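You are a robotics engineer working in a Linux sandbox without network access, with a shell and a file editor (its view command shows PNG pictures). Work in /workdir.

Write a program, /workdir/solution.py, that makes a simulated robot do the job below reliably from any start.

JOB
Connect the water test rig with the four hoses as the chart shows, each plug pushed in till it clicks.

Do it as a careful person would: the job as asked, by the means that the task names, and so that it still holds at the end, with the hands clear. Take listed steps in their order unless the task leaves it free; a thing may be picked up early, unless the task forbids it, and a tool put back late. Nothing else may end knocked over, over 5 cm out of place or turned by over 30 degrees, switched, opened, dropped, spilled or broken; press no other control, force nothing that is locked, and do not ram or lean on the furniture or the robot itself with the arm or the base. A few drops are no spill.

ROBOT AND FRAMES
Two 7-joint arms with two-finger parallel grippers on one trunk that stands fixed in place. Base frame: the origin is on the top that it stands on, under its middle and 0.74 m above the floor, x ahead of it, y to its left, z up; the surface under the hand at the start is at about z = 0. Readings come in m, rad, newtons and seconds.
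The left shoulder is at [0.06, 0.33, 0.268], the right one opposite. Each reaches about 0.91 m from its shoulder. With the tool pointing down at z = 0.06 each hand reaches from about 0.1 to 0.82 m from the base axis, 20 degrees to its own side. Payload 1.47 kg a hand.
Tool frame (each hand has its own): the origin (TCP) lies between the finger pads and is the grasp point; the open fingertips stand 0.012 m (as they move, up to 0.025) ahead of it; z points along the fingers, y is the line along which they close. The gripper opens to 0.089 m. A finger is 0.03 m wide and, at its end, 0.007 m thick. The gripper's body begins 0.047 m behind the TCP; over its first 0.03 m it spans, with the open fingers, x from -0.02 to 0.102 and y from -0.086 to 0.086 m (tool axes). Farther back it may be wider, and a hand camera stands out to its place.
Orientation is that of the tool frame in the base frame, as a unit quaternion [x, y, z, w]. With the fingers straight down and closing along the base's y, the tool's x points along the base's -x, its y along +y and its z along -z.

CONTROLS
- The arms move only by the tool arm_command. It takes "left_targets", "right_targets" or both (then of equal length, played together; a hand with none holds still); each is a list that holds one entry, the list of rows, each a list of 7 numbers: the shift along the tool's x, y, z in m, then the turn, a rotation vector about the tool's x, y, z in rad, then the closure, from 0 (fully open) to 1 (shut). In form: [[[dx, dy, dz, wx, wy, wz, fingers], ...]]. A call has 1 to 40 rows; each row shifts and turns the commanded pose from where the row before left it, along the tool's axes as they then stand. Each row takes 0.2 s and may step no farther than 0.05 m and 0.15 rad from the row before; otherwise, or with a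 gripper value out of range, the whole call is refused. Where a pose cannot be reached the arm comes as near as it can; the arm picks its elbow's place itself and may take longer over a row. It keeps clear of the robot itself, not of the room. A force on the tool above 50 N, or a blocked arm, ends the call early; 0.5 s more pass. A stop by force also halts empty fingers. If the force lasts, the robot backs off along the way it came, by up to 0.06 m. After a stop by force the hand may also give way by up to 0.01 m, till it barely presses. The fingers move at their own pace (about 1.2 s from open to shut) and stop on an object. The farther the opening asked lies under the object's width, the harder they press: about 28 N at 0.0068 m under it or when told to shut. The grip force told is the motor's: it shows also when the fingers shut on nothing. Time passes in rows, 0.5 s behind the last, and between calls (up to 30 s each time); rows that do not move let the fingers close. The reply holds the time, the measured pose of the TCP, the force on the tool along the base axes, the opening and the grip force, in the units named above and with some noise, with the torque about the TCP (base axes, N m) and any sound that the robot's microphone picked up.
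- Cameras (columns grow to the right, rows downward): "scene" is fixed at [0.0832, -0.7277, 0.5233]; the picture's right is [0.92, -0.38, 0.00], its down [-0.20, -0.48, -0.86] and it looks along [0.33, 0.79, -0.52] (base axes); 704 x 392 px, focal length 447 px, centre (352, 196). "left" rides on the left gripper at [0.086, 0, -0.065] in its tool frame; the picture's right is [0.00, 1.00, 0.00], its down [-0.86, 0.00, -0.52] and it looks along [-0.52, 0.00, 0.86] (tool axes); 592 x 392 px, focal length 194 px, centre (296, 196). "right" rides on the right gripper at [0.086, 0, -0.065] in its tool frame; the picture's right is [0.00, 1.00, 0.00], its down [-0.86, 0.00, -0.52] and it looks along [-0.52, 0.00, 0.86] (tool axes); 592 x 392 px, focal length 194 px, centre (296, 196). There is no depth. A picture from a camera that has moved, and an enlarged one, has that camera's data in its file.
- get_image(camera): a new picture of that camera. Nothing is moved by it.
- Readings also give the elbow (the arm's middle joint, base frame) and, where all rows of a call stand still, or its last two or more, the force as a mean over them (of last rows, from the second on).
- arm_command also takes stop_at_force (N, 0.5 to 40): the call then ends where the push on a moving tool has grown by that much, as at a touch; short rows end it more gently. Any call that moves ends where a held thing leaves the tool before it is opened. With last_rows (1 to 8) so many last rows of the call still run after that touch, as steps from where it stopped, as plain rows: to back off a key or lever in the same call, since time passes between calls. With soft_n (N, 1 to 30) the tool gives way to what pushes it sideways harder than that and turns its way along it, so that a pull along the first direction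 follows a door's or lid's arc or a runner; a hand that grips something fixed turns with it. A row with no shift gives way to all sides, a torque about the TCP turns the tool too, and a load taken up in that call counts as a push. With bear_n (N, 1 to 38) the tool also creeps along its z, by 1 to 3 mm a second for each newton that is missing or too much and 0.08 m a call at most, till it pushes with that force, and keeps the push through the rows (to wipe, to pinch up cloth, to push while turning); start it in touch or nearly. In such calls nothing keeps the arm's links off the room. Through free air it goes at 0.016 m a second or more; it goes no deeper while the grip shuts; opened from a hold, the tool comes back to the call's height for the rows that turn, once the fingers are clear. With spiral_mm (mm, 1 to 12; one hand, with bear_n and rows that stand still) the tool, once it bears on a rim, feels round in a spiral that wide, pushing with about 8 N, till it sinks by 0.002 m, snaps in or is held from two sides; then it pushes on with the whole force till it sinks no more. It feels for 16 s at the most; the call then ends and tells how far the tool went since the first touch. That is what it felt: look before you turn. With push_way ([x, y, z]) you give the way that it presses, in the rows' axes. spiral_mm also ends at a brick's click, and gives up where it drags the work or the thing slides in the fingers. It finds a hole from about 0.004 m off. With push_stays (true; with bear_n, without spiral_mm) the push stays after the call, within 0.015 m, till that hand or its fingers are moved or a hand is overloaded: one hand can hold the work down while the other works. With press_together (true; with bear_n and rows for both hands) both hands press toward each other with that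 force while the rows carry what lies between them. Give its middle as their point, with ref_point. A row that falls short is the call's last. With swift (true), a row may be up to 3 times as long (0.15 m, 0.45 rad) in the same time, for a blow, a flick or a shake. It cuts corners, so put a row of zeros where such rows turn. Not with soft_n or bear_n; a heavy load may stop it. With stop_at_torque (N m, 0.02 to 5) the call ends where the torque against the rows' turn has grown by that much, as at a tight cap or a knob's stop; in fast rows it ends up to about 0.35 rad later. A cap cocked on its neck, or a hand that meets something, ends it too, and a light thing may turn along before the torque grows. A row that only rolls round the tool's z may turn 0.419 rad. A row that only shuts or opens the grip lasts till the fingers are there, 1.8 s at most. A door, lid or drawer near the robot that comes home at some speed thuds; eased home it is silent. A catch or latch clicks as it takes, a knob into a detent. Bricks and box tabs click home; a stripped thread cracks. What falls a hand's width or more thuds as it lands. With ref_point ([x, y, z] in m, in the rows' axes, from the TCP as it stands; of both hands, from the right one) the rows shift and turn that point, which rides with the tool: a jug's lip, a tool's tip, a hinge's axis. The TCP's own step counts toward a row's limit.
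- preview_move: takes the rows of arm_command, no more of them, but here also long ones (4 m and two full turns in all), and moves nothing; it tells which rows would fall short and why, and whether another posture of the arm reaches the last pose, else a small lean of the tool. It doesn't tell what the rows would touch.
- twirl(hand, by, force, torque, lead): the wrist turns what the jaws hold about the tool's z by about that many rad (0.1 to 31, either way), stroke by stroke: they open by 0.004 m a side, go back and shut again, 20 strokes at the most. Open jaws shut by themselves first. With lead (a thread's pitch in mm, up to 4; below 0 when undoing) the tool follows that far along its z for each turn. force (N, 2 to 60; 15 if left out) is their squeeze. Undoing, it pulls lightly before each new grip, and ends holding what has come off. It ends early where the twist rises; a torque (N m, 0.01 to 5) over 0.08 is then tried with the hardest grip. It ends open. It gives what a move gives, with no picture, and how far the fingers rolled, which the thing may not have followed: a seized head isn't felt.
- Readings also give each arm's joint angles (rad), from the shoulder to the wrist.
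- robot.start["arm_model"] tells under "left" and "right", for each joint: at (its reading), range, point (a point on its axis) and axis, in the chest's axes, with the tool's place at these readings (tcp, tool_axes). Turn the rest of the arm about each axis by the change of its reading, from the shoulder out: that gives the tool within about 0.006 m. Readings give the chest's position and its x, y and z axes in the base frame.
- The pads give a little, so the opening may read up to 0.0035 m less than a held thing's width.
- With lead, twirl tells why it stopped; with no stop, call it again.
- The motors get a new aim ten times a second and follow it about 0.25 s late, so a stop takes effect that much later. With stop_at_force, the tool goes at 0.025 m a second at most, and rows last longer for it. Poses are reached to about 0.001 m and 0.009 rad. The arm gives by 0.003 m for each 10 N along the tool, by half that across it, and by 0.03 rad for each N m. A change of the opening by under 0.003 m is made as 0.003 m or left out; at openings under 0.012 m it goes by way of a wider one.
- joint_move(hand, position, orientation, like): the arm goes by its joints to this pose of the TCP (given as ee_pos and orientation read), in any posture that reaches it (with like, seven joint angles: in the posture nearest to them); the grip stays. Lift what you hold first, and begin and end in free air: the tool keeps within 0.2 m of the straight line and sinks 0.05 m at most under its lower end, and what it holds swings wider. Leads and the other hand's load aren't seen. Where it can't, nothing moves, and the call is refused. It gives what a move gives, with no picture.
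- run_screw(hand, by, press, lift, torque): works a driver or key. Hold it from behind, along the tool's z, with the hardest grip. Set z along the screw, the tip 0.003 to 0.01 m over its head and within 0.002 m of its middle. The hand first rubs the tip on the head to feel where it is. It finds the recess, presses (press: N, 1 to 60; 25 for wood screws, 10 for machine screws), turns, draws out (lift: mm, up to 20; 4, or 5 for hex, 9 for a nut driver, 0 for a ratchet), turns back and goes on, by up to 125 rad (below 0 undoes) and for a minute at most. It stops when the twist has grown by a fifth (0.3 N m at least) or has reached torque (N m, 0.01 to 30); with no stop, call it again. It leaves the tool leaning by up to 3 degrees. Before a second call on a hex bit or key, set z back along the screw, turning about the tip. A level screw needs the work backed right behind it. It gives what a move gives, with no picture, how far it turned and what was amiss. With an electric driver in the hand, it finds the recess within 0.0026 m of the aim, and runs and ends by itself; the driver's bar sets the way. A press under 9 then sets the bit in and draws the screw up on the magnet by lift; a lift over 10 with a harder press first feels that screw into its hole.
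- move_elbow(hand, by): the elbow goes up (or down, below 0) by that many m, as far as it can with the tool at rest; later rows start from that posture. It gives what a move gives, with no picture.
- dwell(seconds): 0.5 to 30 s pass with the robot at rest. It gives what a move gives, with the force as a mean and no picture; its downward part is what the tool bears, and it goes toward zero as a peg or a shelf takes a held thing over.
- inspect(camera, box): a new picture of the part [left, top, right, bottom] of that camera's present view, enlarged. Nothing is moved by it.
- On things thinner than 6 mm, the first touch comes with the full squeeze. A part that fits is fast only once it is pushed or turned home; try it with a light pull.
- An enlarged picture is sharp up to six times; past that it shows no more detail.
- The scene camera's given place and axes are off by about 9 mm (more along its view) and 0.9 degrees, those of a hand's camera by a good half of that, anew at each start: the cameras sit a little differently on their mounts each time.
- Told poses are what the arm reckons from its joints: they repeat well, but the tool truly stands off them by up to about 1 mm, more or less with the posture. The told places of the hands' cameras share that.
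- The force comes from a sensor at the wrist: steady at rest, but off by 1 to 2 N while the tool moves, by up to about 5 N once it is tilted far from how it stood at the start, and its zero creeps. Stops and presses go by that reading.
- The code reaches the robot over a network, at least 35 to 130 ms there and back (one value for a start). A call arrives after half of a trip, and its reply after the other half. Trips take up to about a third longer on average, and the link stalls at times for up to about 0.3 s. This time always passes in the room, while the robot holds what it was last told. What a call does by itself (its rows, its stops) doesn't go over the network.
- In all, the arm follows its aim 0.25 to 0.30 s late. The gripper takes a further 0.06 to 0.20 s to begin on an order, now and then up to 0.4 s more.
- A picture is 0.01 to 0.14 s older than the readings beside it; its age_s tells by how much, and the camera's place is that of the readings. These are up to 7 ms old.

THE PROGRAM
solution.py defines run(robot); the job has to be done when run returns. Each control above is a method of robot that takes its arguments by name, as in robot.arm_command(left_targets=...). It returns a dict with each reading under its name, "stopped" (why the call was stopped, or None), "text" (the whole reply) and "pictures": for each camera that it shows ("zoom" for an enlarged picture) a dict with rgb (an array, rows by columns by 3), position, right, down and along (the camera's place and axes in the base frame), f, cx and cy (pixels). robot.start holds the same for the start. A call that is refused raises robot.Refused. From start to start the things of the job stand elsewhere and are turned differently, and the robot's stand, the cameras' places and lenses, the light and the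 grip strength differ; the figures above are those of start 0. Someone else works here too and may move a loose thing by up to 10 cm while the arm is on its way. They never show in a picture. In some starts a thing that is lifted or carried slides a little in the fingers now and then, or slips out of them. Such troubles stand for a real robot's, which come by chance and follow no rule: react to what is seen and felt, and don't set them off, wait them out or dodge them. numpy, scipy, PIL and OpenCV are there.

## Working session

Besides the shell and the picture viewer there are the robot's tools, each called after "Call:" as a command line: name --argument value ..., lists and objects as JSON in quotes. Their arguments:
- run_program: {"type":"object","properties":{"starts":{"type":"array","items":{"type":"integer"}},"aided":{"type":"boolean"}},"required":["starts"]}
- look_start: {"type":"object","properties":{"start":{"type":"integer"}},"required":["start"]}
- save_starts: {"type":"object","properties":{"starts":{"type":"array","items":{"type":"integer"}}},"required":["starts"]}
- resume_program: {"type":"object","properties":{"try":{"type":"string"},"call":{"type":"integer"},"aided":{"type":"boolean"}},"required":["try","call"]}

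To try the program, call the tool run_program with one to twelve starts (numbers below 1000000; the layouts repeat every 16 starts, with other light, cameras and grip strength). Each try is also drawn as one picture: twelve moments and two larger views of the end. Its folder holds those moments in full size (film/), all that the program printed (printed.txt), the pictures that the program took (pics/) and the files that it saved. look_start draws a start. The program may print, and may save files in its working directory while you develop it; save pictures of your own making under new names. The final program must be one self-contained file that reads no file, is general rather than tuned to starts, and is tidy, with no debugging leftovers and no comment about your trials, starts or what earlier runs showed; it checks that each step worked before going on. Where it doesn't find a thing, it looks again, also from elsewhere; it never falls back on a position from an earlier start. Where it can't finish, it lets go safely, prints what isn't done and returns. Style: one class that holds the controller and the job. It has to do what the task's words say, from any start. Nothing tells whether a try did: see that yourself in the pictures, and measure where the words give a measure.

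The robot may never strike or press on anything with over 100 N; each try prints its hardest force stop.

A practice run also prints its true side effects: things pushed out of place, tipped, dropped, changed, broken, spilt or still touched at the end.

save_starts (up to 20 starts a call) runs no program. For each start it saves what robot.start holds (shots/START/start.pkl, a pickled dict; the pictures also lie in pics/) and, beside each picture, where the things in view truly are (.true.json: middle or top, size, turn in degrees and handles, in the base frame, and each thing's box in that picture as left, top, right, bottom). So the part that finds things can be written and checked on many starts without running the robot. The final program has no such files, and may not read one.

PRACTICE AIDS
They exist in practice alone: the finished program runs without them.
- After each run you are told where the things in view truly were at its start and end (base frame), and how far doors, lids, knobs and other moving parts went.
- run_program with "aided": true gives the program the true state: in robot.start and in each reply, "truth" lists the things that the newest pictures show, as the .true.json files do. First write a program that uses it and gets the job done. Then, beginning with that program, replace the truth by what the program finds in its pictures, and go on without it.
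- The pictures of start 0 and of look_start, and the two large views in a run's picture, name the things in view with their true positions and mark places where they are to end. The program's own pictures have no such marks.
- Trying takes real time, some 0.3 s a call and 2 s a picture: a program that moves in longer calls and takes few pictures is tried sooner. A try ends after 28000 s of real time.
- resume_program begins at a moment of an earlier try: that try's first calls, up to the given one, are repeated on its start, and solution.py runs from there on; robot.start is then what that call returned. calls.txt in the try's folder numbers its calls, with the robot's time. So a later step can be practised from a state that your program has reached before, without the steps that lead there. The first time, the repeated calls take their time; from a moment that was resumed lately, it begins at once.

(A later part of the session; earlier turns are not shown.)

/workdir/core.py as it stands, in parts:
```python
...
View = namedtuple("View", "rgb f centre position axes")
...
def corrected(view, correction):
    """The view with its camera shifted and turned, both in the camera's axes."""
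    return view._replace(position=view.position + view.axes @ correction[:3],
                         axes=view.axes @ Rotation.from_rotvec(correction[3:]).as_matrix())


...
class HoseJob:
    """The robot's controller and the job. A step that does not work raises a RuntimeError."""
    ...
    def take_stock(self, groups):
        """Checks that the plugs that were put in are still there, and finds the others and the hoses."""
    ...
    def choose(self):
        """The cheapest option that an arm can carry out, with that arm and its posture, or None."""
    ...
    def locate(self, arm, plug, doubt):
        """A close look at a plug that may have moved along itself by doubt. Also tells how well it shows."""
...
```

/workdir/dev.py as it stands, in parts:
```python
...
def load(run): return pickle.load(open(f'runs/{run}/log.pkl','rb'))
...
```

Call:
run_program --starts '[124,140,144,145,146,147,148,149,150,151,152,153]'

```text
start 124: the program ran to its end; ended at 1064 s after 743 calls; force stops 0; side effects: none; picture: runs/044_start124/film.png
truly, at the start (base frame, m): blue hose middle [0.34, -0.097, 0.006]; blue hose plug middle [0.283, 0.117, 0.008], turned -163.0 degrees; blue hose plug middle [0.345, -0.32, 0.007], turned 175.0 degrees; green hose middle [0.209, -0.111, 0.004]; green hose plug middle [0.161, 0.108, 0.008], turned -166.0 degrees; green hose plug middle [0.257, -0.331, 0.008], turned -169.0 degrees; yellow hose middle [0.327, 0.008, 0.007]; yellow hose plug middle [0.351, 0.231, 0.007], turned 174.0 degrees; yellow hose plug middle [0.306, -0.216, 0.007], turned 179.0 degrees; red hose middle [0.278, -0.075, 0.004]; red hose plug middle [0.249, 0.147, 0.008], turned 1.0 degrees; red hose plug middle [0.306,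 -0.298, 0.008], turned 12.0 degrees; hose chart middle [0.598, -0.035, 0.133], turned -89.0 degrees; blue button middle [0.243, -0.42, 0.019], turned -90.0 degrees; display module middle [0.307, -0.447, 0.015], turned -90.0 degrees; red button middle [0.243, -0.465, 0.019], turned -90.0 degrees
truly, at the end (base frame, m): blue hose middle [0.263, 0.1, 0.019]; blue hose plug middle [0.365, 0.222, 0.038], turned -112.0 degrees; blue hose plug middle [0.365, -0.022, 0.038], turned -93.0 degrees; green hose middle [0.258, 0.029, 0.02]; green hose plug middle [0.365, 0.138, 0.038], turned 106.0 degrees; green hose plug middle [0.365, -0.082, 0.038], turned -96.0 degrees; yellow hose middle [0.273, -0.094, 0.019]; yellow hose plug middle [0.365, 0.052, 0.038], turned 95.0 degrees; yellow hose plug middle [0.365, -0.238, 0.038], turned -130.0 degrees; red hose middle [0.252, -0.232, 0.019]; red hose plug middle [0.365, -0.158, 0.038], turned 95.0 degrees; red hose plug middle [0.365, -0.308, 0.038], turned 107.0 degrees; hose chart middle [0.598, -0.035, 0.133], turned -89.0 degrees; blue button middle [0.243, -0.42, 0.019], turned -90.0 degrees
yellow hose: stopped in row 2 (right hand): the force on the tool changed by as much as was asked; the commanded pose now lies on the row's line, as far along as the tool got; looking again
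All eight plugs are in as the chart shows.

start 140: the program ran to its end; ended at 1442 s after 1003 calls; force stops 0; side effects: none; picture: runs/044_start140/film.png
truly, at the start (base frame, m): blue hose middle [0.34, -0.097, 0.006]; blue hose plug middle [0.283, 0.117, 0.008], turned -163.0 degrees; blue hose plug middle [0.345, -0.32, 0.007], turned 175.0 degrees; green hose middle [0.209, -0.111, 0.004]; green hose plug middle [0.161, 0.108, 0.008], turned -166.0 degrees; green hose plug middle [0.257, -0.331, 0.008], turned -169.0 degrees; yellow hose middle [0.327, 0.008, 0.007]; yellow hose plug middle [0.351, 0.231, 0.007], turned 174.0 degrees; yellow hose plug middle [0.306, -0.216, 0.007], turned 179.0 degrees; red hose middle [0.278, -0.075, 0.004]; red hose plug middle [0.249, 0.147, 0.008], turned 1.0 degrees; red hose plug middle [0.306, -0.298, 0.008], turned 12.0 degrees; hose chart middle [0.598, -0.035, 0.133], turned -89.0 degrees; blue button middle [0.243, -0.42, 0.019], turned -90.0 degrees; display module middle [0.307, -0.447, 0.015], turned -90.0 degrees; red button middle [0.243, -0.465, 0.019], turned -90.0 degrees
truly, at the end (base frame, m): blue hose middle [0.262, 0.1, 0.022]; blue hose plug middle [0.365, 0.222, 0.038], turned 90.0 degrees; blue hose plug middle [0.365, -0.022, 0.038], turned -89.0 degrees; green hose middle [0.258, 0.028, 0.021]; green hose plug middle [0.365, 0.138, 0.038], turned 92.0 degrees; green hose plug middle [0.365, -0.082, 0.038], turned -93.0 degrees; yellow hose middle [0.273, -0.094, 0.02]; yellow hose plug middle [0.365, 0.052, 0.038], turned 93.0 degrees; yellow hose plug middle [0.365, -0.238, 0.038], turned -137.0 degrees; red hose middle [0.252, -0.233, 0.019]; red hose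 plug middle [0.365, -0.158, 0.038], turned 92.0 degrees; red hose plug middle [0.365, -0.308, 0.038], turned 132.0 degrees; hose chart middle [0.598, -0.035, 0.133], turned -89.0 degrees; blue button middle [0.243, -0.42, 0.019], turned -90.0 degrees
yellow hose: stopped in row 2 (right hand): the force on the tool changed by as much as was asked; the commanded pose now lies on the row's line, as far along as the tool got; looking again
yellow hose: the fingers do not hold what they should; looking again
blue hose: the plug did not go in; looking again
All eight plugs are in as the chart shows.

start 144: the program ran to its end; ended at 1100 s after 749 calls; force stops 0; side effects: none; picture: runs/044_start144/film.png
truly, at the start (base frame, m): blue hose middle [0.28, 0.11, 0.004]; blue hose plug middle [0.279, 0.334, 0.008], turned -175.0 degrees; blue hose plug middle [0.255, -0.113, 0.008], turned -9.0 degrees; green hose middle [0.174, -0.066, 0.004]; green hose plug middle [0.174, 0.158, 0.008], turned -179.0 degrees; green hose plug middle [0.173, -0.291, 0.008], turned 179.0 degrees; yellow hose middle [0.31, -0.027, 0.004]; yellow hose plug middle [0.323, 0.197, 0.008], turned 180.0 degrees; yellow hose plug middle [0.295, -0.251, 0.008], turned 10.0 degrees; red hose middle [0.239, -0.05, 0.004]; red hose plug middle [0.241, 0.175, 0.008], turned -8.0 degrees; red hose plug middle [0.238, -0.275, 0.008], turned 13.0 degrees; hose chart middle [0.6, -0.044, 0.133], turned -85.0 degrees; blue button middle [0.243, -0.37, 0.019], turned -90.0 degrees; display module middle [0.307, -0.397, 0.015], turned -90.0 degrees; red button middle [0.243, -0.415, 0.019], turned -90.0 degrees
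truly, at the end (base frame, m): blue hose middle [0.263, 0.15, 0.018]; blue hose plug middle [0.365, 0.272, 0.038], turned -122.0 degrees; blue hose plug middle [0.365, 0.028, 0.037], turned -101.0 degrees; green hose middle [0.258, 0.079, 0.021]; green hose plug middle [0.365, 0.188, 0.038], turned 103.0 degrees; green hose plug middle [0.365, -0.032, 0.038], turned -95.0 degrees; yellow hose middle [0.273, -0.044, 0.022]; yellow hose plug middle [0.365, 0.102, 0.038], turned 91.0 degrees; yellow hose plug middle [0.365, -0.188, 0.038], turned 145.0 degrees; red hose middle [0.252, -0.182, 0.02]; red hose plug middle [0.365, -0.108, 0.038], turned 92.0 degrees; red hose plug middle [0.365, -0.258, 0.038], turned 166.0 degrees; hose chart middle [0.6, -0.044, 0.133], turned -85.0 degrees; blue button middle [0.243, -0.37, 0.019], turned -90.0 degrees; display module middle [0.307, -0.397, 0.015], turned -90.0 degrees; red button middle [0.243, -0.415, 0.019], turned -90.0 degrees
blue hose: the fingers do not hold what they should; looking again
All eight plugs are in as the chart shows.

start 145: the program ran to its end; ended at 1019 s after 731 calls; force stops 0; side effects: none; picture: runs/044_start145/film.png
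truly, at the start (base frame, m): blue hose middle [0.272, -0.067, 0.004]; blue hose plug middle [0.295, 0.157, 0.008], turned 177.0 degrees; blue hose plug middle [0.249, -0.29, 0.008], turned 10.0 degrees; green hose middle [0.162, -0.013, 0.004]; green hose plug middle [0.126, 0.208, 0.008], turned -169.0 degrees; green hose plug middle [0.198, -0.235, 0.008], turned -172.0 degrees; yellow hose middle [0.342, -0.024, 0.004]; yellow hose plug middle [0.35, 0.2, 0.008], turned 180.0 degrees; yellow hose plug middle [0.333, -0.249, 0.008], turned 2.0 degrees; red hose middle [0.242, 0.012, 0.004]; red hose plug middle [0.239, 0.236, 0.008], turned -22.0 degrees; red hose plug middle [0.243, -0.213, 0.008], turned 86.0 degrees; hose chart middle [0.62, 0.036, 0.133], turned -91.0 degrees; blue button middle [0.243, -0.37, 0.019], turned -90.0 degrees; display module middle [0.307, -0.397, 0.015], turned -90.0 degrees; red button middle [0.243, -0.415, 0.019], turned -90.0 degrees
truly, at the end (base frame, m): blue hose middle [0.263, 0.149, 0.019]; blue hose plug middle [0.365, 0.272, 0.038], turned 174.0 degrees; blue hose plug middle [0.365, 0.028, 0.038], turned -95.0 degrees; green hose middle [0.258, 0.078, 0.02]; green hose plug middle [0.365, 0.188, 0.038], turned 145.0 degrees; green hose plug middle [0.365, -0.032, 0.038], turned -95.0 degrees; yellow hose middle [0.274, -0.044, 0.02]; yellow hose plug middle [0.365, 0.102, 0.038], turned -91.0 degrees; yellow hose plug middle [0.365, -0.188, 0.038], turned 94.0 degrees; red hose middle [0.252, -0.182, 0.019]; red hose plug middle [0.365, -0.108, 0.037], turned 98.0 degrees; red hose plug middle [0.365, -0.258, 0.038], turned -134.0 degrees; blue button middle [0.243, -0.37, 0.019], turned -90.0 degrees;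 display module middle [0.307, -0.397, 0.015], turned -90.0 degrees; red button middle [0.243, -0.415, 0.019], turned -90.0 degrees; hose chart middle [0.62, 0.036, 0.133], turned -91.0 degrees
All eight plugs are in as the chart shows.

start 146: the program ran to its end; ended at 1169 s after 800 calls; force stops 0; side effects: none; picture: runs/044_start146/film.png
truly, at the start (base frame, m): blue hose middle [0.295, -0.076, 0.004]; blue hose plug middle [0.264, 0.146, 0.008], turned -168.0 degrees; blue hose plug middle [0.326, -0.299, 0.008], turned 16.0 degrees; green hose middle [0.193, -0.054, 0.006]; green hose plug middle [0.133, 0.162, 0.007], turned -165.0 degrees; green hose plug middle [0.252, -0.271, 0.007], turned -165.0 degrees; yellow hose middle [0.341, 0.08, 0.004]; yellow hose plug middle [0.343, 0.304, 0.008], turned 177.0 degrees; yellow hose plug middle [0.352, -0.145, 0.008], turned 18.0 degrees; red hose middle [0.202, 0.001, 0.004]; red hose plug middle [0.217, 0.224, 0.008], turned 2.0 degrees; red hose plug middle [0.162, -0.219, 0.008], turned 1.0 degrees; hose chart middle [0.61, 0.01, 0.133], turned -86.0 degrees; blue button middle [0.243, -0.37, 0.019], turned -90.0 degrees; display module middle [0.307, -0.397, 0.015], turned -90.0 degrees; red button middle [0.243, -0.415, 0.019], turned -90.0 degrees
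truly, at the end (base frame, m): blue hose middle [0.263, 0.15, 0.018]; blue hose plug middle [0.365, 0.272, 0.038], turned -100.0 degrees; blue hose plug middle [0.365, 0.028, 0.037], turned -127.0 degrees; green hose middle [0.259, 0.078, 0.023]; green hose plug middle [0.365, 0.188, 0.038], turned -89.0 degrees; green hose plug middle [0.365, -0.032, 0.037], turned 89.0 degrees; yellow hose middle [0.273, -0.045, 0.022]; yellow hose plug middle [0.365, 0.102, 0.038], turned 91.0 degrees; yellow hose plug middle [0.365, -0.188, 0.038], turned 94.0 degrees; red hose middle [0.252, -0.183, 0.019]; red hose plug middle [0.365, -0.108, 0.037], turned 96.0 degrees; red hose plug middle [0.365, -0.258, 0.038], turned -97.0 degrees; blue button middle [0.243, -0.37, 0.019], turned -90.0 degrees; hose chart middle [0.61, 0.01, 0.133], turned -86.0 degrees; display module middle [0.307, -0.397, 0.015], turned -90.0 degrees; red button middle [0.243, -0.415, 0.019], turned -90.0 degrees
blue hose: the fingers do not hold what they should; looking again
green hose: the plug does not sit well in the fingers; looking again
All eight plugs are in as the chart shows.

start 147: the program ran to its end; ended at 1288 s after 842 calls; force stops 0; side effects: none; picture: runs/044_start147/film.png
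truly, at the start (base frame, m): blue hose middle [0.255, -0.098, 0.004]; blue hose plug middle [0.268, 0.126, 0.008], turned -180.0 degrees; blue hose plug middle [0.242, -0.322, 0.008], turned 2.0 degrees; green hose middle [0.263, 0.065, 0.006]; green hose plug middle [0.286, 0.287, 0.007], turned 171.0 degrees; green hose plug middle [0.278, -0.158, 0.008], turned -149.0 degrees; yellow hose middle [0.336, -0.025, 0.004]; yellow hose plug middle [0.348, 0.199, 0.008], turned 179.0 degrees; yellow hose plug middle [0.323, -0.249, 0.008], turned 1.0 degrees; red hose middle [0.194, -0.009, 0.004]; red hose plug middle [0.171, 0.215, 0.008], turned 1.0 degrees; red hose plug middle [0.214, -0.232, 0.008], turned 7.0 degrees; hose chart middle [0.603, -0.075, 0.133], turned -94.0 degrees; blue button middle [0.243, -0.42, 0.019], turned -90.0 degrees; display module middle [0.307, -0.447, 0.015], turned -90.0 degrees
truly, at the end (base frame, m): blue hose middle [0.262, 0.099, 0.023]; blue hose plug middle [0.365, 0.222, 0.038], turned 140.0 degrees; blue hose plug middle [0.365, -0.022, 0.037], turned -97.0 degrees; green hose middle [0.259, 0.028, 0.022]; green hose plug middle [0.365, 0.138, 0.038], turned -87.0 degrees; green hose plug middle [0.365, -0.082, 0.038], turned -82.0 degrees; yellow hose middle [0.272, -0.097, 0.023]; yellow hose plug middle [0.365, 0.052, 0.038], turned 93.0 degrees; yellow hose plug middle [0.365, -0.238, 0.038], turned 125.0 degrees; red hose middle [0.252, -0.233, 0.019]; red hose plug middle [0.365, -0.158, 0.038], turned 93.0 degrees; red hose plug middle [0.365, -0.308, 0.038], turned 117.0 degrees; hose chart middle [0.603, -0.075, 0.133], turned -94.0 degrees; blue button middle [0.243, -0.42, 0.019], turned -90.0 degrees
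blue hose: stopped in row 4 (right hand): the force on the tool changed by as much as was asked; the commanded pose now lies on the row's line, as far along as the tool got; looking again
blue hose: the fingers do not hold what they should; looking again
blue hose: the fingers do not hold what they should; looking again
blue hose: the fingers do not hold what they should; looking again
blue hose: the fingers did not get down; looking again
All eight plugs are in as the chart shows.

start 148: the program ran to its end; ended at 1438 s after 888 calls; force stops 0; side effects: none; picture: runs/044_start148/film.png
truly, at the start (base frame, m): blue hose middle [0.294, -0.054, 0.005]; blue hose plug middle [0.295, 0.169, 0.008], turned 10.0 degrees; blue hose plug middle [0.323, -0.276, 0.008], turned 5.0 degrees; green hose middle [0.209, -0.037, 0.004]; green hose plug middle [0.212, 0.187, 0.008], turned -178.0 degrees; green hose plug middle [0.189, -0.261, 0.008], turned 158.0 degrees; yellow hose middle [0.322, -0.087, 0.004]; yellow hose plug middle [0.356, 0.135, 0.008], turned 178.0 degrees; yellow hose plug middle [0.277, -0.307, 0.008], turned 79.0 degrees; red hose middle [0.24, -0.016, 0.006]; red hose plug middle [0.27, 0.206, 0.007], turned -2.0 degrees; red hose plug middle [0.18, -0.232, 0.008], turned -36.0 degrees; display module middle [0.307, -0.397, 0.015], turned -90.0 degrees; hose chart middle [0.599, 0.098, 0.133], turned -87.0 degrees; blue button middle [0.243, -0.37, 0.019], turned -90.0 degrees; panel key rack middle [0.271, -0.415, 0.004], turned -90.0 degrees
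truly, at the end (base frame, m): blue hose middle [0.264, 0.148, 0.02]; blue hose plug middle [0.365, 0.272, 0.038], turned -92.0 degrees; blue hose plug middle [0.365, 0.028, 0.038], turned 96.0 degrees; green hose middle [0.258, 0.079, 0.021]; green hose plug middle [0.365, 0.188, 0.038], turned 107.0 degrees; green hose plug middle [0.365, -0.032, 0.038], turned -96.0 degrees; yellow hose middle [0.274, -0.044, 0.019]; yellow hose plug middle [0.365, 0.102, 0.038], turned -140.0 degrees; yellow hose plug middle [0.365, -0.188, 0.038], turned 130.0 degrees; red hose middle [0.251, -0.182, 0.021]; red hose plug middle [0.365, -0.108, 0.038], turned 90.0 degrees; red hose plug middle [0.365, -0.258, 0.038], turned -91.0 degrees; hose chart middle [0.599, 0.098, 0.133], turned -87.0 degrees; blue button middle [0.243, -0.37, 0.019], turned -90.0 degrees; display module middle [0.307, -0.397, 0.015], turned -90.0 degrees; red button middle [0.243, -0.415, 0.019], turned -90.0 degrees
red hose: the fingers do not hold what they should; looking again
red hose: the fingers do not hold what they should; looking again
red hose: the fingers do not hold what they should; looking again
red hose: the fingers do not hold what they should; looking again
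All eight plugs are in as the chart shows.

start 149: the program ran to its end; ended at 1069 s after 744 calls; force stops 0; side effects: none; picture: runs/044_start149/film.png
truly, at the start (base frame, m): blue hose middle [0.302, -0.079, 0.004]; blue hose plug middle [0.286, 0.145, 0.008], turned -172.0 degrees; blue hose plug middle [0.32, -0.303, 0.008], turned 12.0 degrees; green hose middle [0.157, -0.014, 0.004]; green hose plug middle [0.189, 0.208, 0.008], turned 173.0 degrees; green hose plug middle [0.123, -0.237, 0.008], turned 170.0 degrees; yellow hose middle [0.296, 0.009, 0.007]; yellow hose plug middle [0.33, 0.23, 0.007], turned -3.0 degrees; yellow hose plug middle [0.239, -0.208, 0.007], turned -18.0 degrees; red hose middle [0.211, -0.031, 0.004]; red hose plug middle [0.24, 0.191, 0.008], turned -13.0 degrees; red hose plug middle [0.18, -0.254, 0.008], turned -3.0 degrees; hose chart middle [0.607, -0.021, 0.133], turned -91.0 degrees
truly, at the end (base frame, m): blue hose middle [0.263, 0.148, 0.019]; blue hose plug middle [0.365, 0.272, 0.038], turned -159.0 degrees; blue hose plug middle [0.365, 0.028, 0.038], turned -103.0 degrees; green hose middle [0.258, 0.078, 0.02]; green hose plug middle [0.365, 0.188, 0.038], turned 95.0 degrees; green hose plug middle [0.365, -0.032, 0.038], turned -95.0 degrees; yellow hose middle [0.274, -0.045, 0.019]; yellow hose plug middle [0.365, 0.102, 0.038], turned 96.0 degrees; yellow hose plug middle [0.365, -0.188, 0.038], turned 95.0 degrees; red hose middle [0.252, -0.182, 0.019]; red hose plug middle [0.365, -0.108, 0.038], turned 94.0 degrees; red hose plug middle [0.365, -0.258, 0.037], turned -98.0 degrees; hose chart middle [0.607, -0.021, 0.133], turned -91.0 degrees; blue button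 middle [0.243, -0.37, 0.019], turned -90.0 degrees; display module middle [0.307, -0.397, 0.015], turned -90.0 degrees; red button middle [0.243, -0.415, 0.019], turned -90.0 degrees
All eight plugs are in as the chart shows.

start 150: the program ran to its end; ended at 1064 s after 733 calls; force stops 0; side effects: none; picture: runs/044_start150/film.png
truly, at the start (base frame, m): blue hose middle [0.273, -0.079, 0.004]; blue hose plug middle [0.289, 0.145, 0.008], turned 178.0 degrees; blue hose plug middle [0.257, -0.303, 0.008], turned 1.0 degrees; green hose middle [0.176, 0.079, 0.004]; green hose plug middle [0.156, 0.302, 0.008], turned -174.0 degrees; green hose plug middle [0.195, -0.145, 0.008], turned -176.0 degrees; yellow hose middle [0.315, 0.011, 0.004]; yellow hose plug middle [0.321, 0.235, 0.008], turned -180.0 degrees; yellow hose plug middle [0.309, -0.214, 0.008], turned 4.0 degrees; red hose middle [0.274, 0.16, 0.004]; red hose plug middle [0.317, 0.38, 0.008], turned -39.0 degrees; red hose plug middle [0.232, -0.061, 0.008], turned -6.0 degrees; hose chart middle [0.605, 0.051, 0.133], turned -84.0 degrees; display module middle [0.307, -0.397, 0.015], turned -90.0 degrees; blue button middle [0.243, -0.37, 0.019], turned -90.0 degrees; panel key rack middle [0.271, -0.415, 0.004], turned -90.0 degrees
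truly, at the end (base frame, m): blue hose middle [0.263, 0.149, 0.019]; blue hose plug middle [0.365, 0.272, 0.038], turned 102.0 degrees; blue hose plug middle [0.365, 0.028, 0.038], turned -93.0 degrees; green hose middle [0.258, 0.079, 0.02]; green hose plug middle [0.365, 0.188, 0.038], turned 125.0 degrees; green hose plug middle [0.365, -0.032, 0.038], turned -97.0 degrees; yellow hose middle [0.274, -0.044, 0.019]; yellow hose plug middle [0.365, 0.102, 0.038], turned 93.0 degrees; yellow hose plug middle [0.365, -0.188, 0.038], turned 164.0 degrees; red hose middle [0.252, -0.183, 0.019]; red hose plug middle [0.365, -0.108, 0.038], turned 98.0 degrees; red hose plug middle [0.365, -0.258, 0.038], turned 111.0 degrees; blue button middle [0.243, -0.37, 0.019], turned -90.0 degrees; display module middle [0.307, -0.397, 0.015], turned -90.0 degrees; hose chart middle [0.605, 0.051, 0.133], turned -84.0 degrees; red button middle [0.243, -0.415, 0.019], turned -90.0 degrees
All eight plugs are in as the chart shows.

start 151: the program ran to its end; ended at 1152 s after 776 calls; force stops 0; side effects: none; picture: runs/044_start151/film.png
truly, at the start (base frame, m): blue hose middle [0.282, 0.02, 0.004]; blue hose plug middle [0.277, 0.244, 0.008], turned -176.0 degrees; blue hose plug middle [0.288, -0.205, 0.008], turned 6.0 degrees; green hose middle [0.199, -0.037, 0.004]; green hose plug middle [0.176, 0.186, 0.008], turned -173.0 degrees; green hose plug middle [0.221, -0.261, 0.008], turned -176.0 degrees; yellow hose middle [0.324, 0.067, 0.006]; yellow hose plug middle [0.34, 0.29, 0.008], turned -5.0 degrees; yellow hose plug middle [0.302, -0.157, 0.008], turned -30.0 degrees; red hose middle [0.327, -0.037, 0.006]; red hose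 plug middle [0.358, 0.182, 0.008], turned 91.0 degrees; red hose plug middle [0.341, -0.259, 0.008], turned 170.0 degrees; hose chart middle [0.607, 0.087, 0.133], turned -97.0 degrees; blue button middle [0.243, -0.37, 0.019], turned -90.0 degrees; display module middle [0.307, -0.397, 0.015], turned -90.0 degrees; red button middle [0.243, -0.415, 0.019], turned -90.0 degrees
truly, at the end (base frame, m): blue hose middle [0.263, 0.15, 0.019]; blue hose plug middle [0.365, 0.272, 0.038], turned 171.0 degrees; blue hose plug middle [0.365, 0.028, 0.038], turned -96.0 degrees; green hose middle [0.258, 0.078, 0.02]; green hose plug middle [0.365, 0.188, 0.038], turned 94.0 degrees; green hose plug middle [0.365, -0.032, 0.037], turned -96.0 degrees; yellow hose middle [0.274, -0.044, 0.02]; yellow hose plug middle [0.365, 0.102, 0.038], turned -94.0 degrees; yellow hose plug middle [0.365, -0.188, 0.038], turned -104.0 degrees; red hose middle [0.261, -0.157, 0.026]; red hose plug middle [0.365, -0.108, 0.038], turned -93.0 degrees; red hose plug middle [0.365, -0.258, 0.038], turned 96.0 degrees; blue button middle [0.243, -0.37, 0.019], turned -90.0 degrees; hose chart middle [0.607, 0.087, 0.133], turned -97.0 degrees; display module middle [0.307, -0.397, 0.015], turned -90.0 degrees; red button middle [0.243, -0.415, 0.019], turned -90.0 degrees
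yellow hose: the fingers do not hold what they should; looking again
blue hose: the fingers do not hold what they should; looking again
All eight plugs are in as the chart shows.

start 152: the program ran to its end; ended at 1170 s after 797 calls; force stops 0; side effects: none; picture: runs/044_start152/film.png
truly, at the start (base frame, m): blue hose middle [0.215, 0.009, 0.004]; blue hose plug middle [0.221, 0.233, 0.008], turned -176.0 degrees; blue hose plug middle [0.21, -0.216, 0.008], turned 4.0 degrees; green hose middle [0.157, -0.012, 0.005]; green hose plug middle [0.266, 0.18, 0.013], turned 152.0 degrees; green hose plug middle [0.097, -0.226, 0.007], turned 172.0 degrees; yellow hose middle [0.273, 0.165, 0.004]; yellow hose plug middle [0.261, 0.389, 0.008], turned -175.0 degrees; yellow hose plug middle [0.285, -0.06, 0.008], turned 13.0 degrees; red hose middle [0.156, 0.171, 0.004]; red hose plug middle [0.208, 0.389, 0.008], turned -25.0 degrees; red hose plug middle [0.103, -0.047, 0.008], turned -9.0 degrees; hose chart middle [0.539, 0.081, 0.133], turned -90.0 degrees
truly, at the end (base frame, m): blue hose middle [0.213, 0.25, 0.019]; blue hose plug middle [0.315, 0.372, 0.038], turned 96.0 degrees; blue hose plug middle [0.315, 0.128, 0.038], turned -90.0 degrees; green hose middle [0.207, 0.178, 0.026]; green hose plug middle [0.315, 0.288, 0.038], turned 90.0 degrees; green hose plug middle [0.315, 0.068, 0.038], turned -89.0 degrees; yellow hose middle [0.224, 0.055, 0.019]; yellow hose plug middle [0.315, 0.202, 0.038], turned 94.0 degrees; yellow hose plug middle [0.315, -0.088, 0.038], turned 98.0 degrees; red hose middle [0.202, -0.083, 0.019]; red hose plug middle [0.315, -0.008, 0.038], turned 92.0 degrees; red hose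 plug middle [0.315, -0.158, 0.038], turned -95.0 degrees; display module middle [0.257, -0.297, 0.015], turned -90.0 degrees; blue button middle [0.193, -0.27, 0.019], turned -90.0 degrees; hose chart middle [0.539, 0.081, 0.133], turned -90.0 degrees; red button middle [0.193, -0.315, 0.019], turned -90.0 degrees
blue hose: the fingers did not get down; looking again
blue hose: the fingers do not hold what they should; looking again
All eight plugs are in as the chart shows.

start 153: the program ran to its end; ended at 1463 s after 986 calls; force stops 0; side effects: none; picture: runs/044_start153/film.png
truly, at the start (base frame, m): blue hose middle [0.308, -0.046, 0.004]; blue hose plug middle [0.273, 0.176, 0.008], turned -169.0 degrees; blue hose plug middle [0.344, -0.268, 0.008], turned 14.0 degrees; green hose middle [0.19, 0.055, 0.006]; green hose plug middle [0.176, 0.277, 0.007], turned 178.0 degrees; green hose plug middle [0.253, -0.158, 0.007], turned -149.0 degrees; yellow hose middle [0.328, 0.072, 0.004]; yellow hose plug middle [0.308, 0.295, 0.008], turned -173.0 degrees; yellow hose plug middle [0.347, -0.152, 0.008], turned 10.0 degrees; red hose middle [0.216, 0.033, 0.004]; red hose plug middle [0.255, 0.253, 0.008], turned -4.0 degrees; red hose plug middle [0.159, -0.184, 0.008], turned -5.0 degrees; hose chart middle [0.603, -0.06, 0.133], turned -86.0 degrees; display module middle [0.307, -0.397, 0.015], turned -90.0 degrees; blue button middle [0.243, -0.37, 0.019], turned -90.0 degrees; panel key rack middle [0.271, -0.415, 0.004], turned -90.0 degrees
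truly, at the end (base frame, m): blue hose middle [0.264, 0.154, 0.019]; blue hose plug middle [0.365, 0.272, 0.038], turned -178.0 degrees; blue hose plug middle [0.365, 0.028, 0.038], turned -96.0 degrees; green hose middle [0.26, 0.074, 0.022]; green hose plug middle [0.365, 0.188, 0.038], turned 91.0 degrees; green hose plug middle [0.365, -0.032, 0.038], turned -91.0 degrees; yellow hose middle [0.274, -0.042, 0.019]; yellow hose plug middle [0.365, 0.102, 0.038], turned -108.0 degrees; yellow hose plug middle [0.365, -0.188, 0.038], turned 94.0 degrees; red hose middle [0.252, -0.182, 0.019]; red hose plug middle [0.365, -0.108, 0.038], turned 94.0 degrees; red hose plug middle [0.365, -0.258, 0.038], turned -101.0 degrees; hose chart middle [0.603, -0.06, 0.133], turned -86.0 degrees; blue button middle [0.243, -0.37, 0.019], turned -90.0 degrees; display module middle [0.307, -0.397, 0.015], turned -90.0 degrees; red button middle [0.243, -0.415, 0.019], turned -90.0 degrees
yellow hose: the fingers do not hold what they should; looking again
yellow hose: the wrist could not be turned over; looking again
blue hose: the fingers do not hold what they should; looking again
blue hose: stopped in row 3 (right hand): the force on the tool changed by as much as was asked; the commanded pose now lies on the row's line, as far along as the tool got; looking again
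blue hose: the plug did not go in; looking again
All eight plugs are in as the chart shows.
```

```bash
cd /workdir; for b in 032 035 036 038 039 044; do echo $b tries $(ls -d runs/${b}_* | wc -l) retries $(cat runs/${b}_*/printed.txt runs/${b}_*/trace.txt 2>/dev/null | grep -c "looking again") nohold $(cat runs/${b}_*/printed.txt runs/${b}_*/trace.txt 2>/dev/null | grep -c "do not hold"); done
for r in runs/03[256]_*; do python3 tr.py $r | grep "do not hold" | sed "s/.* \([0-9]* [a-z]* \[[^]]*\]\( \[[^]]*\]\)\? S\)/\1/;s/^/${r:14} /;s/FAIL.*//" ; grep -B1 "do not hold" $r/trace.txt | grep -o "gap [0-9.]*" | tr '\n' ' '; done
cat > o6.py <<'E'
# compare the decisions of the old and the new version on logged surveys
import importlib.util,sys,pickle,io,contextlib,cv2,numpy as np,glob,os
from types import SimpleNamespace
from multiprocessing import Pool
def mod(n):
    s=importlib.util.spec_from_file_location(n,f'/workdir/{n}.py'); m=importlib.util.module_from_spec(s); s.loader.exec_module(m); return m
def one(run):
    cv2.setNumThreads(1)
    L=pickle.load(open(f'runs/{run}/log.pkl','rb')); d=pickle.load(open(f'runs/{run}/job.pkl','rb')); res=[]
    for m in (mod('solution_v7'),mod('solution_v8')):
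        def V(l): v=m.View(*l['view']); return m.corrected(v._replace(rgb=cv2.imdecode(v.rgb,1)),l['corr'])
        job=m.HoseJob(SimpleNamespace(start=pickle.load(open('shots/0/start.pkl','rb')))); job.chart,job.sockets,job.inward=d['chart'],d['sockets'],d['inward']; out=[]
        for k in range(9):
            S=[l for l in L if l['tag']=='survey' and l['survey']==k]
            if len(S[0]['done'])==8: break
            job.done=set(S[0]['done']); job.take_stock([[V(l) for l in S if l['hand']==h] for h in ('left','right')]); p=job.choose()
            o=[*p.plug.centre,*p.grasp]; plug=p.plug
            for l,doubt in zip([l for l in L if l['tag']=='locate' and l['survey']==k+1 and l['guess'][0]==p.plug.colour and not p.goal],(.0025,.005)):
                job.look=lambda *a:V(l); plug,s=job.locate(p.arm,plug,doubt); o+=[*plug.centre]
            out.append(np.array(o))
        res.append(out)
    return run,[round(float(np.abs(a-b).max()*1000),1) if len(a)==len(b) else None for a,b in zip(*res)]
if __name__=='__main__':
    for r in Pool(2).map(one,sys.argv[1:],1): print(*r)
E
python3 o6.py $(ls runs | grep "^036" | head -8)
```

```text
032 tries 7 retries 17 nohold 8
035 tries 12 retries 9 nohold 1
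036 tries 12 retries 21 nohold 16
038 tries 12 retries 4 nohold 2
039 tries 12 retries 12 nohold 4
044 tries 12 retries 25 nohold 15
52 3 red [177 -231 -102] S7 lean-0.22 Rf c13.5 @188 down2,0,5 
52 4 red [176 -230 -100] S7 lean-0.30 R c14.4 @210 down2,-0,4 
52 8 red [232 112 82] S5 comb50 lean-0.07 L c4.5 @357 dragged -2.2 down0,-1,6 
gap 0.0109 gap 0.0 gap 0.0 57 4 yellow [338 -226 -77] S6 lean0.22 R c10.6 @227 down-0,1,5 h-11,26 f2.9 spiral [12.9  2.5  8.1] rock 0.06 rock -0.12 rock 0.18 rock -0.24 p19.2 NOCLICK 
57 6 yellow [339 -238 -65] S6 lean0.30 Rf c11.9 @320 down-1,-1,4 
gap 0.0 gap 0.0121 58 6 red [200 -192 -92] S7 lean0.07 Rf c10.6 @288 down-0,-0,11 
58 14 blue [271 -118 66] [234 -143 73] S0 L c19.1 @556 down-2,-0,1 
gap 0.0 gap 0.0205 60 5 blue [254 -139 -73] S3 R c3.2 @308 
gap 0.0173 50 6 blue [242 -25 -64] S3 comb50 R c3.2 @325 dragged -2.8 down2,4,8 
gap 0.0013 66 9 green [202 -166 -87] S4 comb50 lean0.07 Rf c2.9 @441 dragged -10.3 down0,-0,3 
gap 0.0088 77 5 red [259 108 80] S5 comb50 lean-0.22 L c12.1 @302 dragged -11.6 down2,-3,7 
gap 0.0053 90 6 red [182 106 78] S5 comb50 L c2.4 @322 dragged -14.3 
90 7 red [185 108 85] S5 comb50 lean0.07 Rf c4.5 @345 dragged 1.0 
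90 8 red [192 111 87] S5 comb50 lean-0.22 R c5.6 @369 dragged -17.8 
90 9 red [194 114 88] S5 comb50 lean-0.22 Lf c8.4 @392 dragged -15.7 
90 10 red [195 92 72] S5 comb35 lean-0.07 L c4.2 @417 dragged -21.6 down0,-1,3 
90 13 red [192 82 67] S5 comb35 Rf c2.2 @483 dragged -0.9 down-0,-0,5 
90 15 red [194 81 68] S5 comb20 lean-0.07 R c3.3 @527 dragged -17.9 down-0,1,3 
90 16 red [200 99 76] S5 comb20 lean-0.22 Lf c7.0 @550 dragged -15.1 
90 17 red [195 109 80] S5 comb35 L c7.7 @575 dragged -18.6 down0,-0,5 
90 18 red [193 108 81] S5 comb35 lean-0.22 R c8.3 @598 dragged -16.7 
90 19 red [191 111 83] S5 comb50 lean-0.07 Rf c9.4 @621 dragged -18.6 down0,-0,3 
90 20 red [191 107 81] S5 comb50 Lf c9.9 @646 dragged -18.9 down0,0,6 
90 21 red [194 109 82] S5 comb35 lean-0.07 L c11.3 @671 dragged -19.1 down1,-0,4 
90 23 red [192 80 65] S5 comb50 lean-0.07 R c3.8 @716 dragged -1.7 
gap 0.0089 gap 0.0056 gap 0.0089 gap 0.0056 gap 0.0089 gap 0.0056 gap 0.0089 gap 0.0089 gap 0.0089 gap 0.0084 gap 0.0089 gap 0.0089 gap 0.0089 gap 0.0053 036_start66 [0.0, 0.0, 0.0, 0.0, 0.0, 0.0, 0.0, 0.0, 0.0]
036_start67 [0.0, 0.0, 0.0, 0.1, 0.1, 0.0, 0.0, 0.0, 0.0]
036_start68 [0.0, 0.0, 0.0, 0.0, 0.1, 0.0, 0.0, 0.1, 0.0]
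036_start72 [0.0, 0.0, 0.0, 0.0, 0.0, 0.0, 0.0, 0.0, 0.0]
036_start75 [0.1, 0.2, 0.0, 0.0, 0.1, 0.1, 0.0, 0.0, 0.0]
036_start76 [0.1, 0.1, 0.0, 0.0, 0.0, 34.7, 1.5, 0.0, 0.0]
036_start77 [0.0, 0.0, 0.0, 0.0, 0.0, 0.0, 0.0, 0.0, 0.3]
036_start78 [0.0, 0.0, 0.0, 0.1, 0.0, 0.1, 0.0, 0.0]
```

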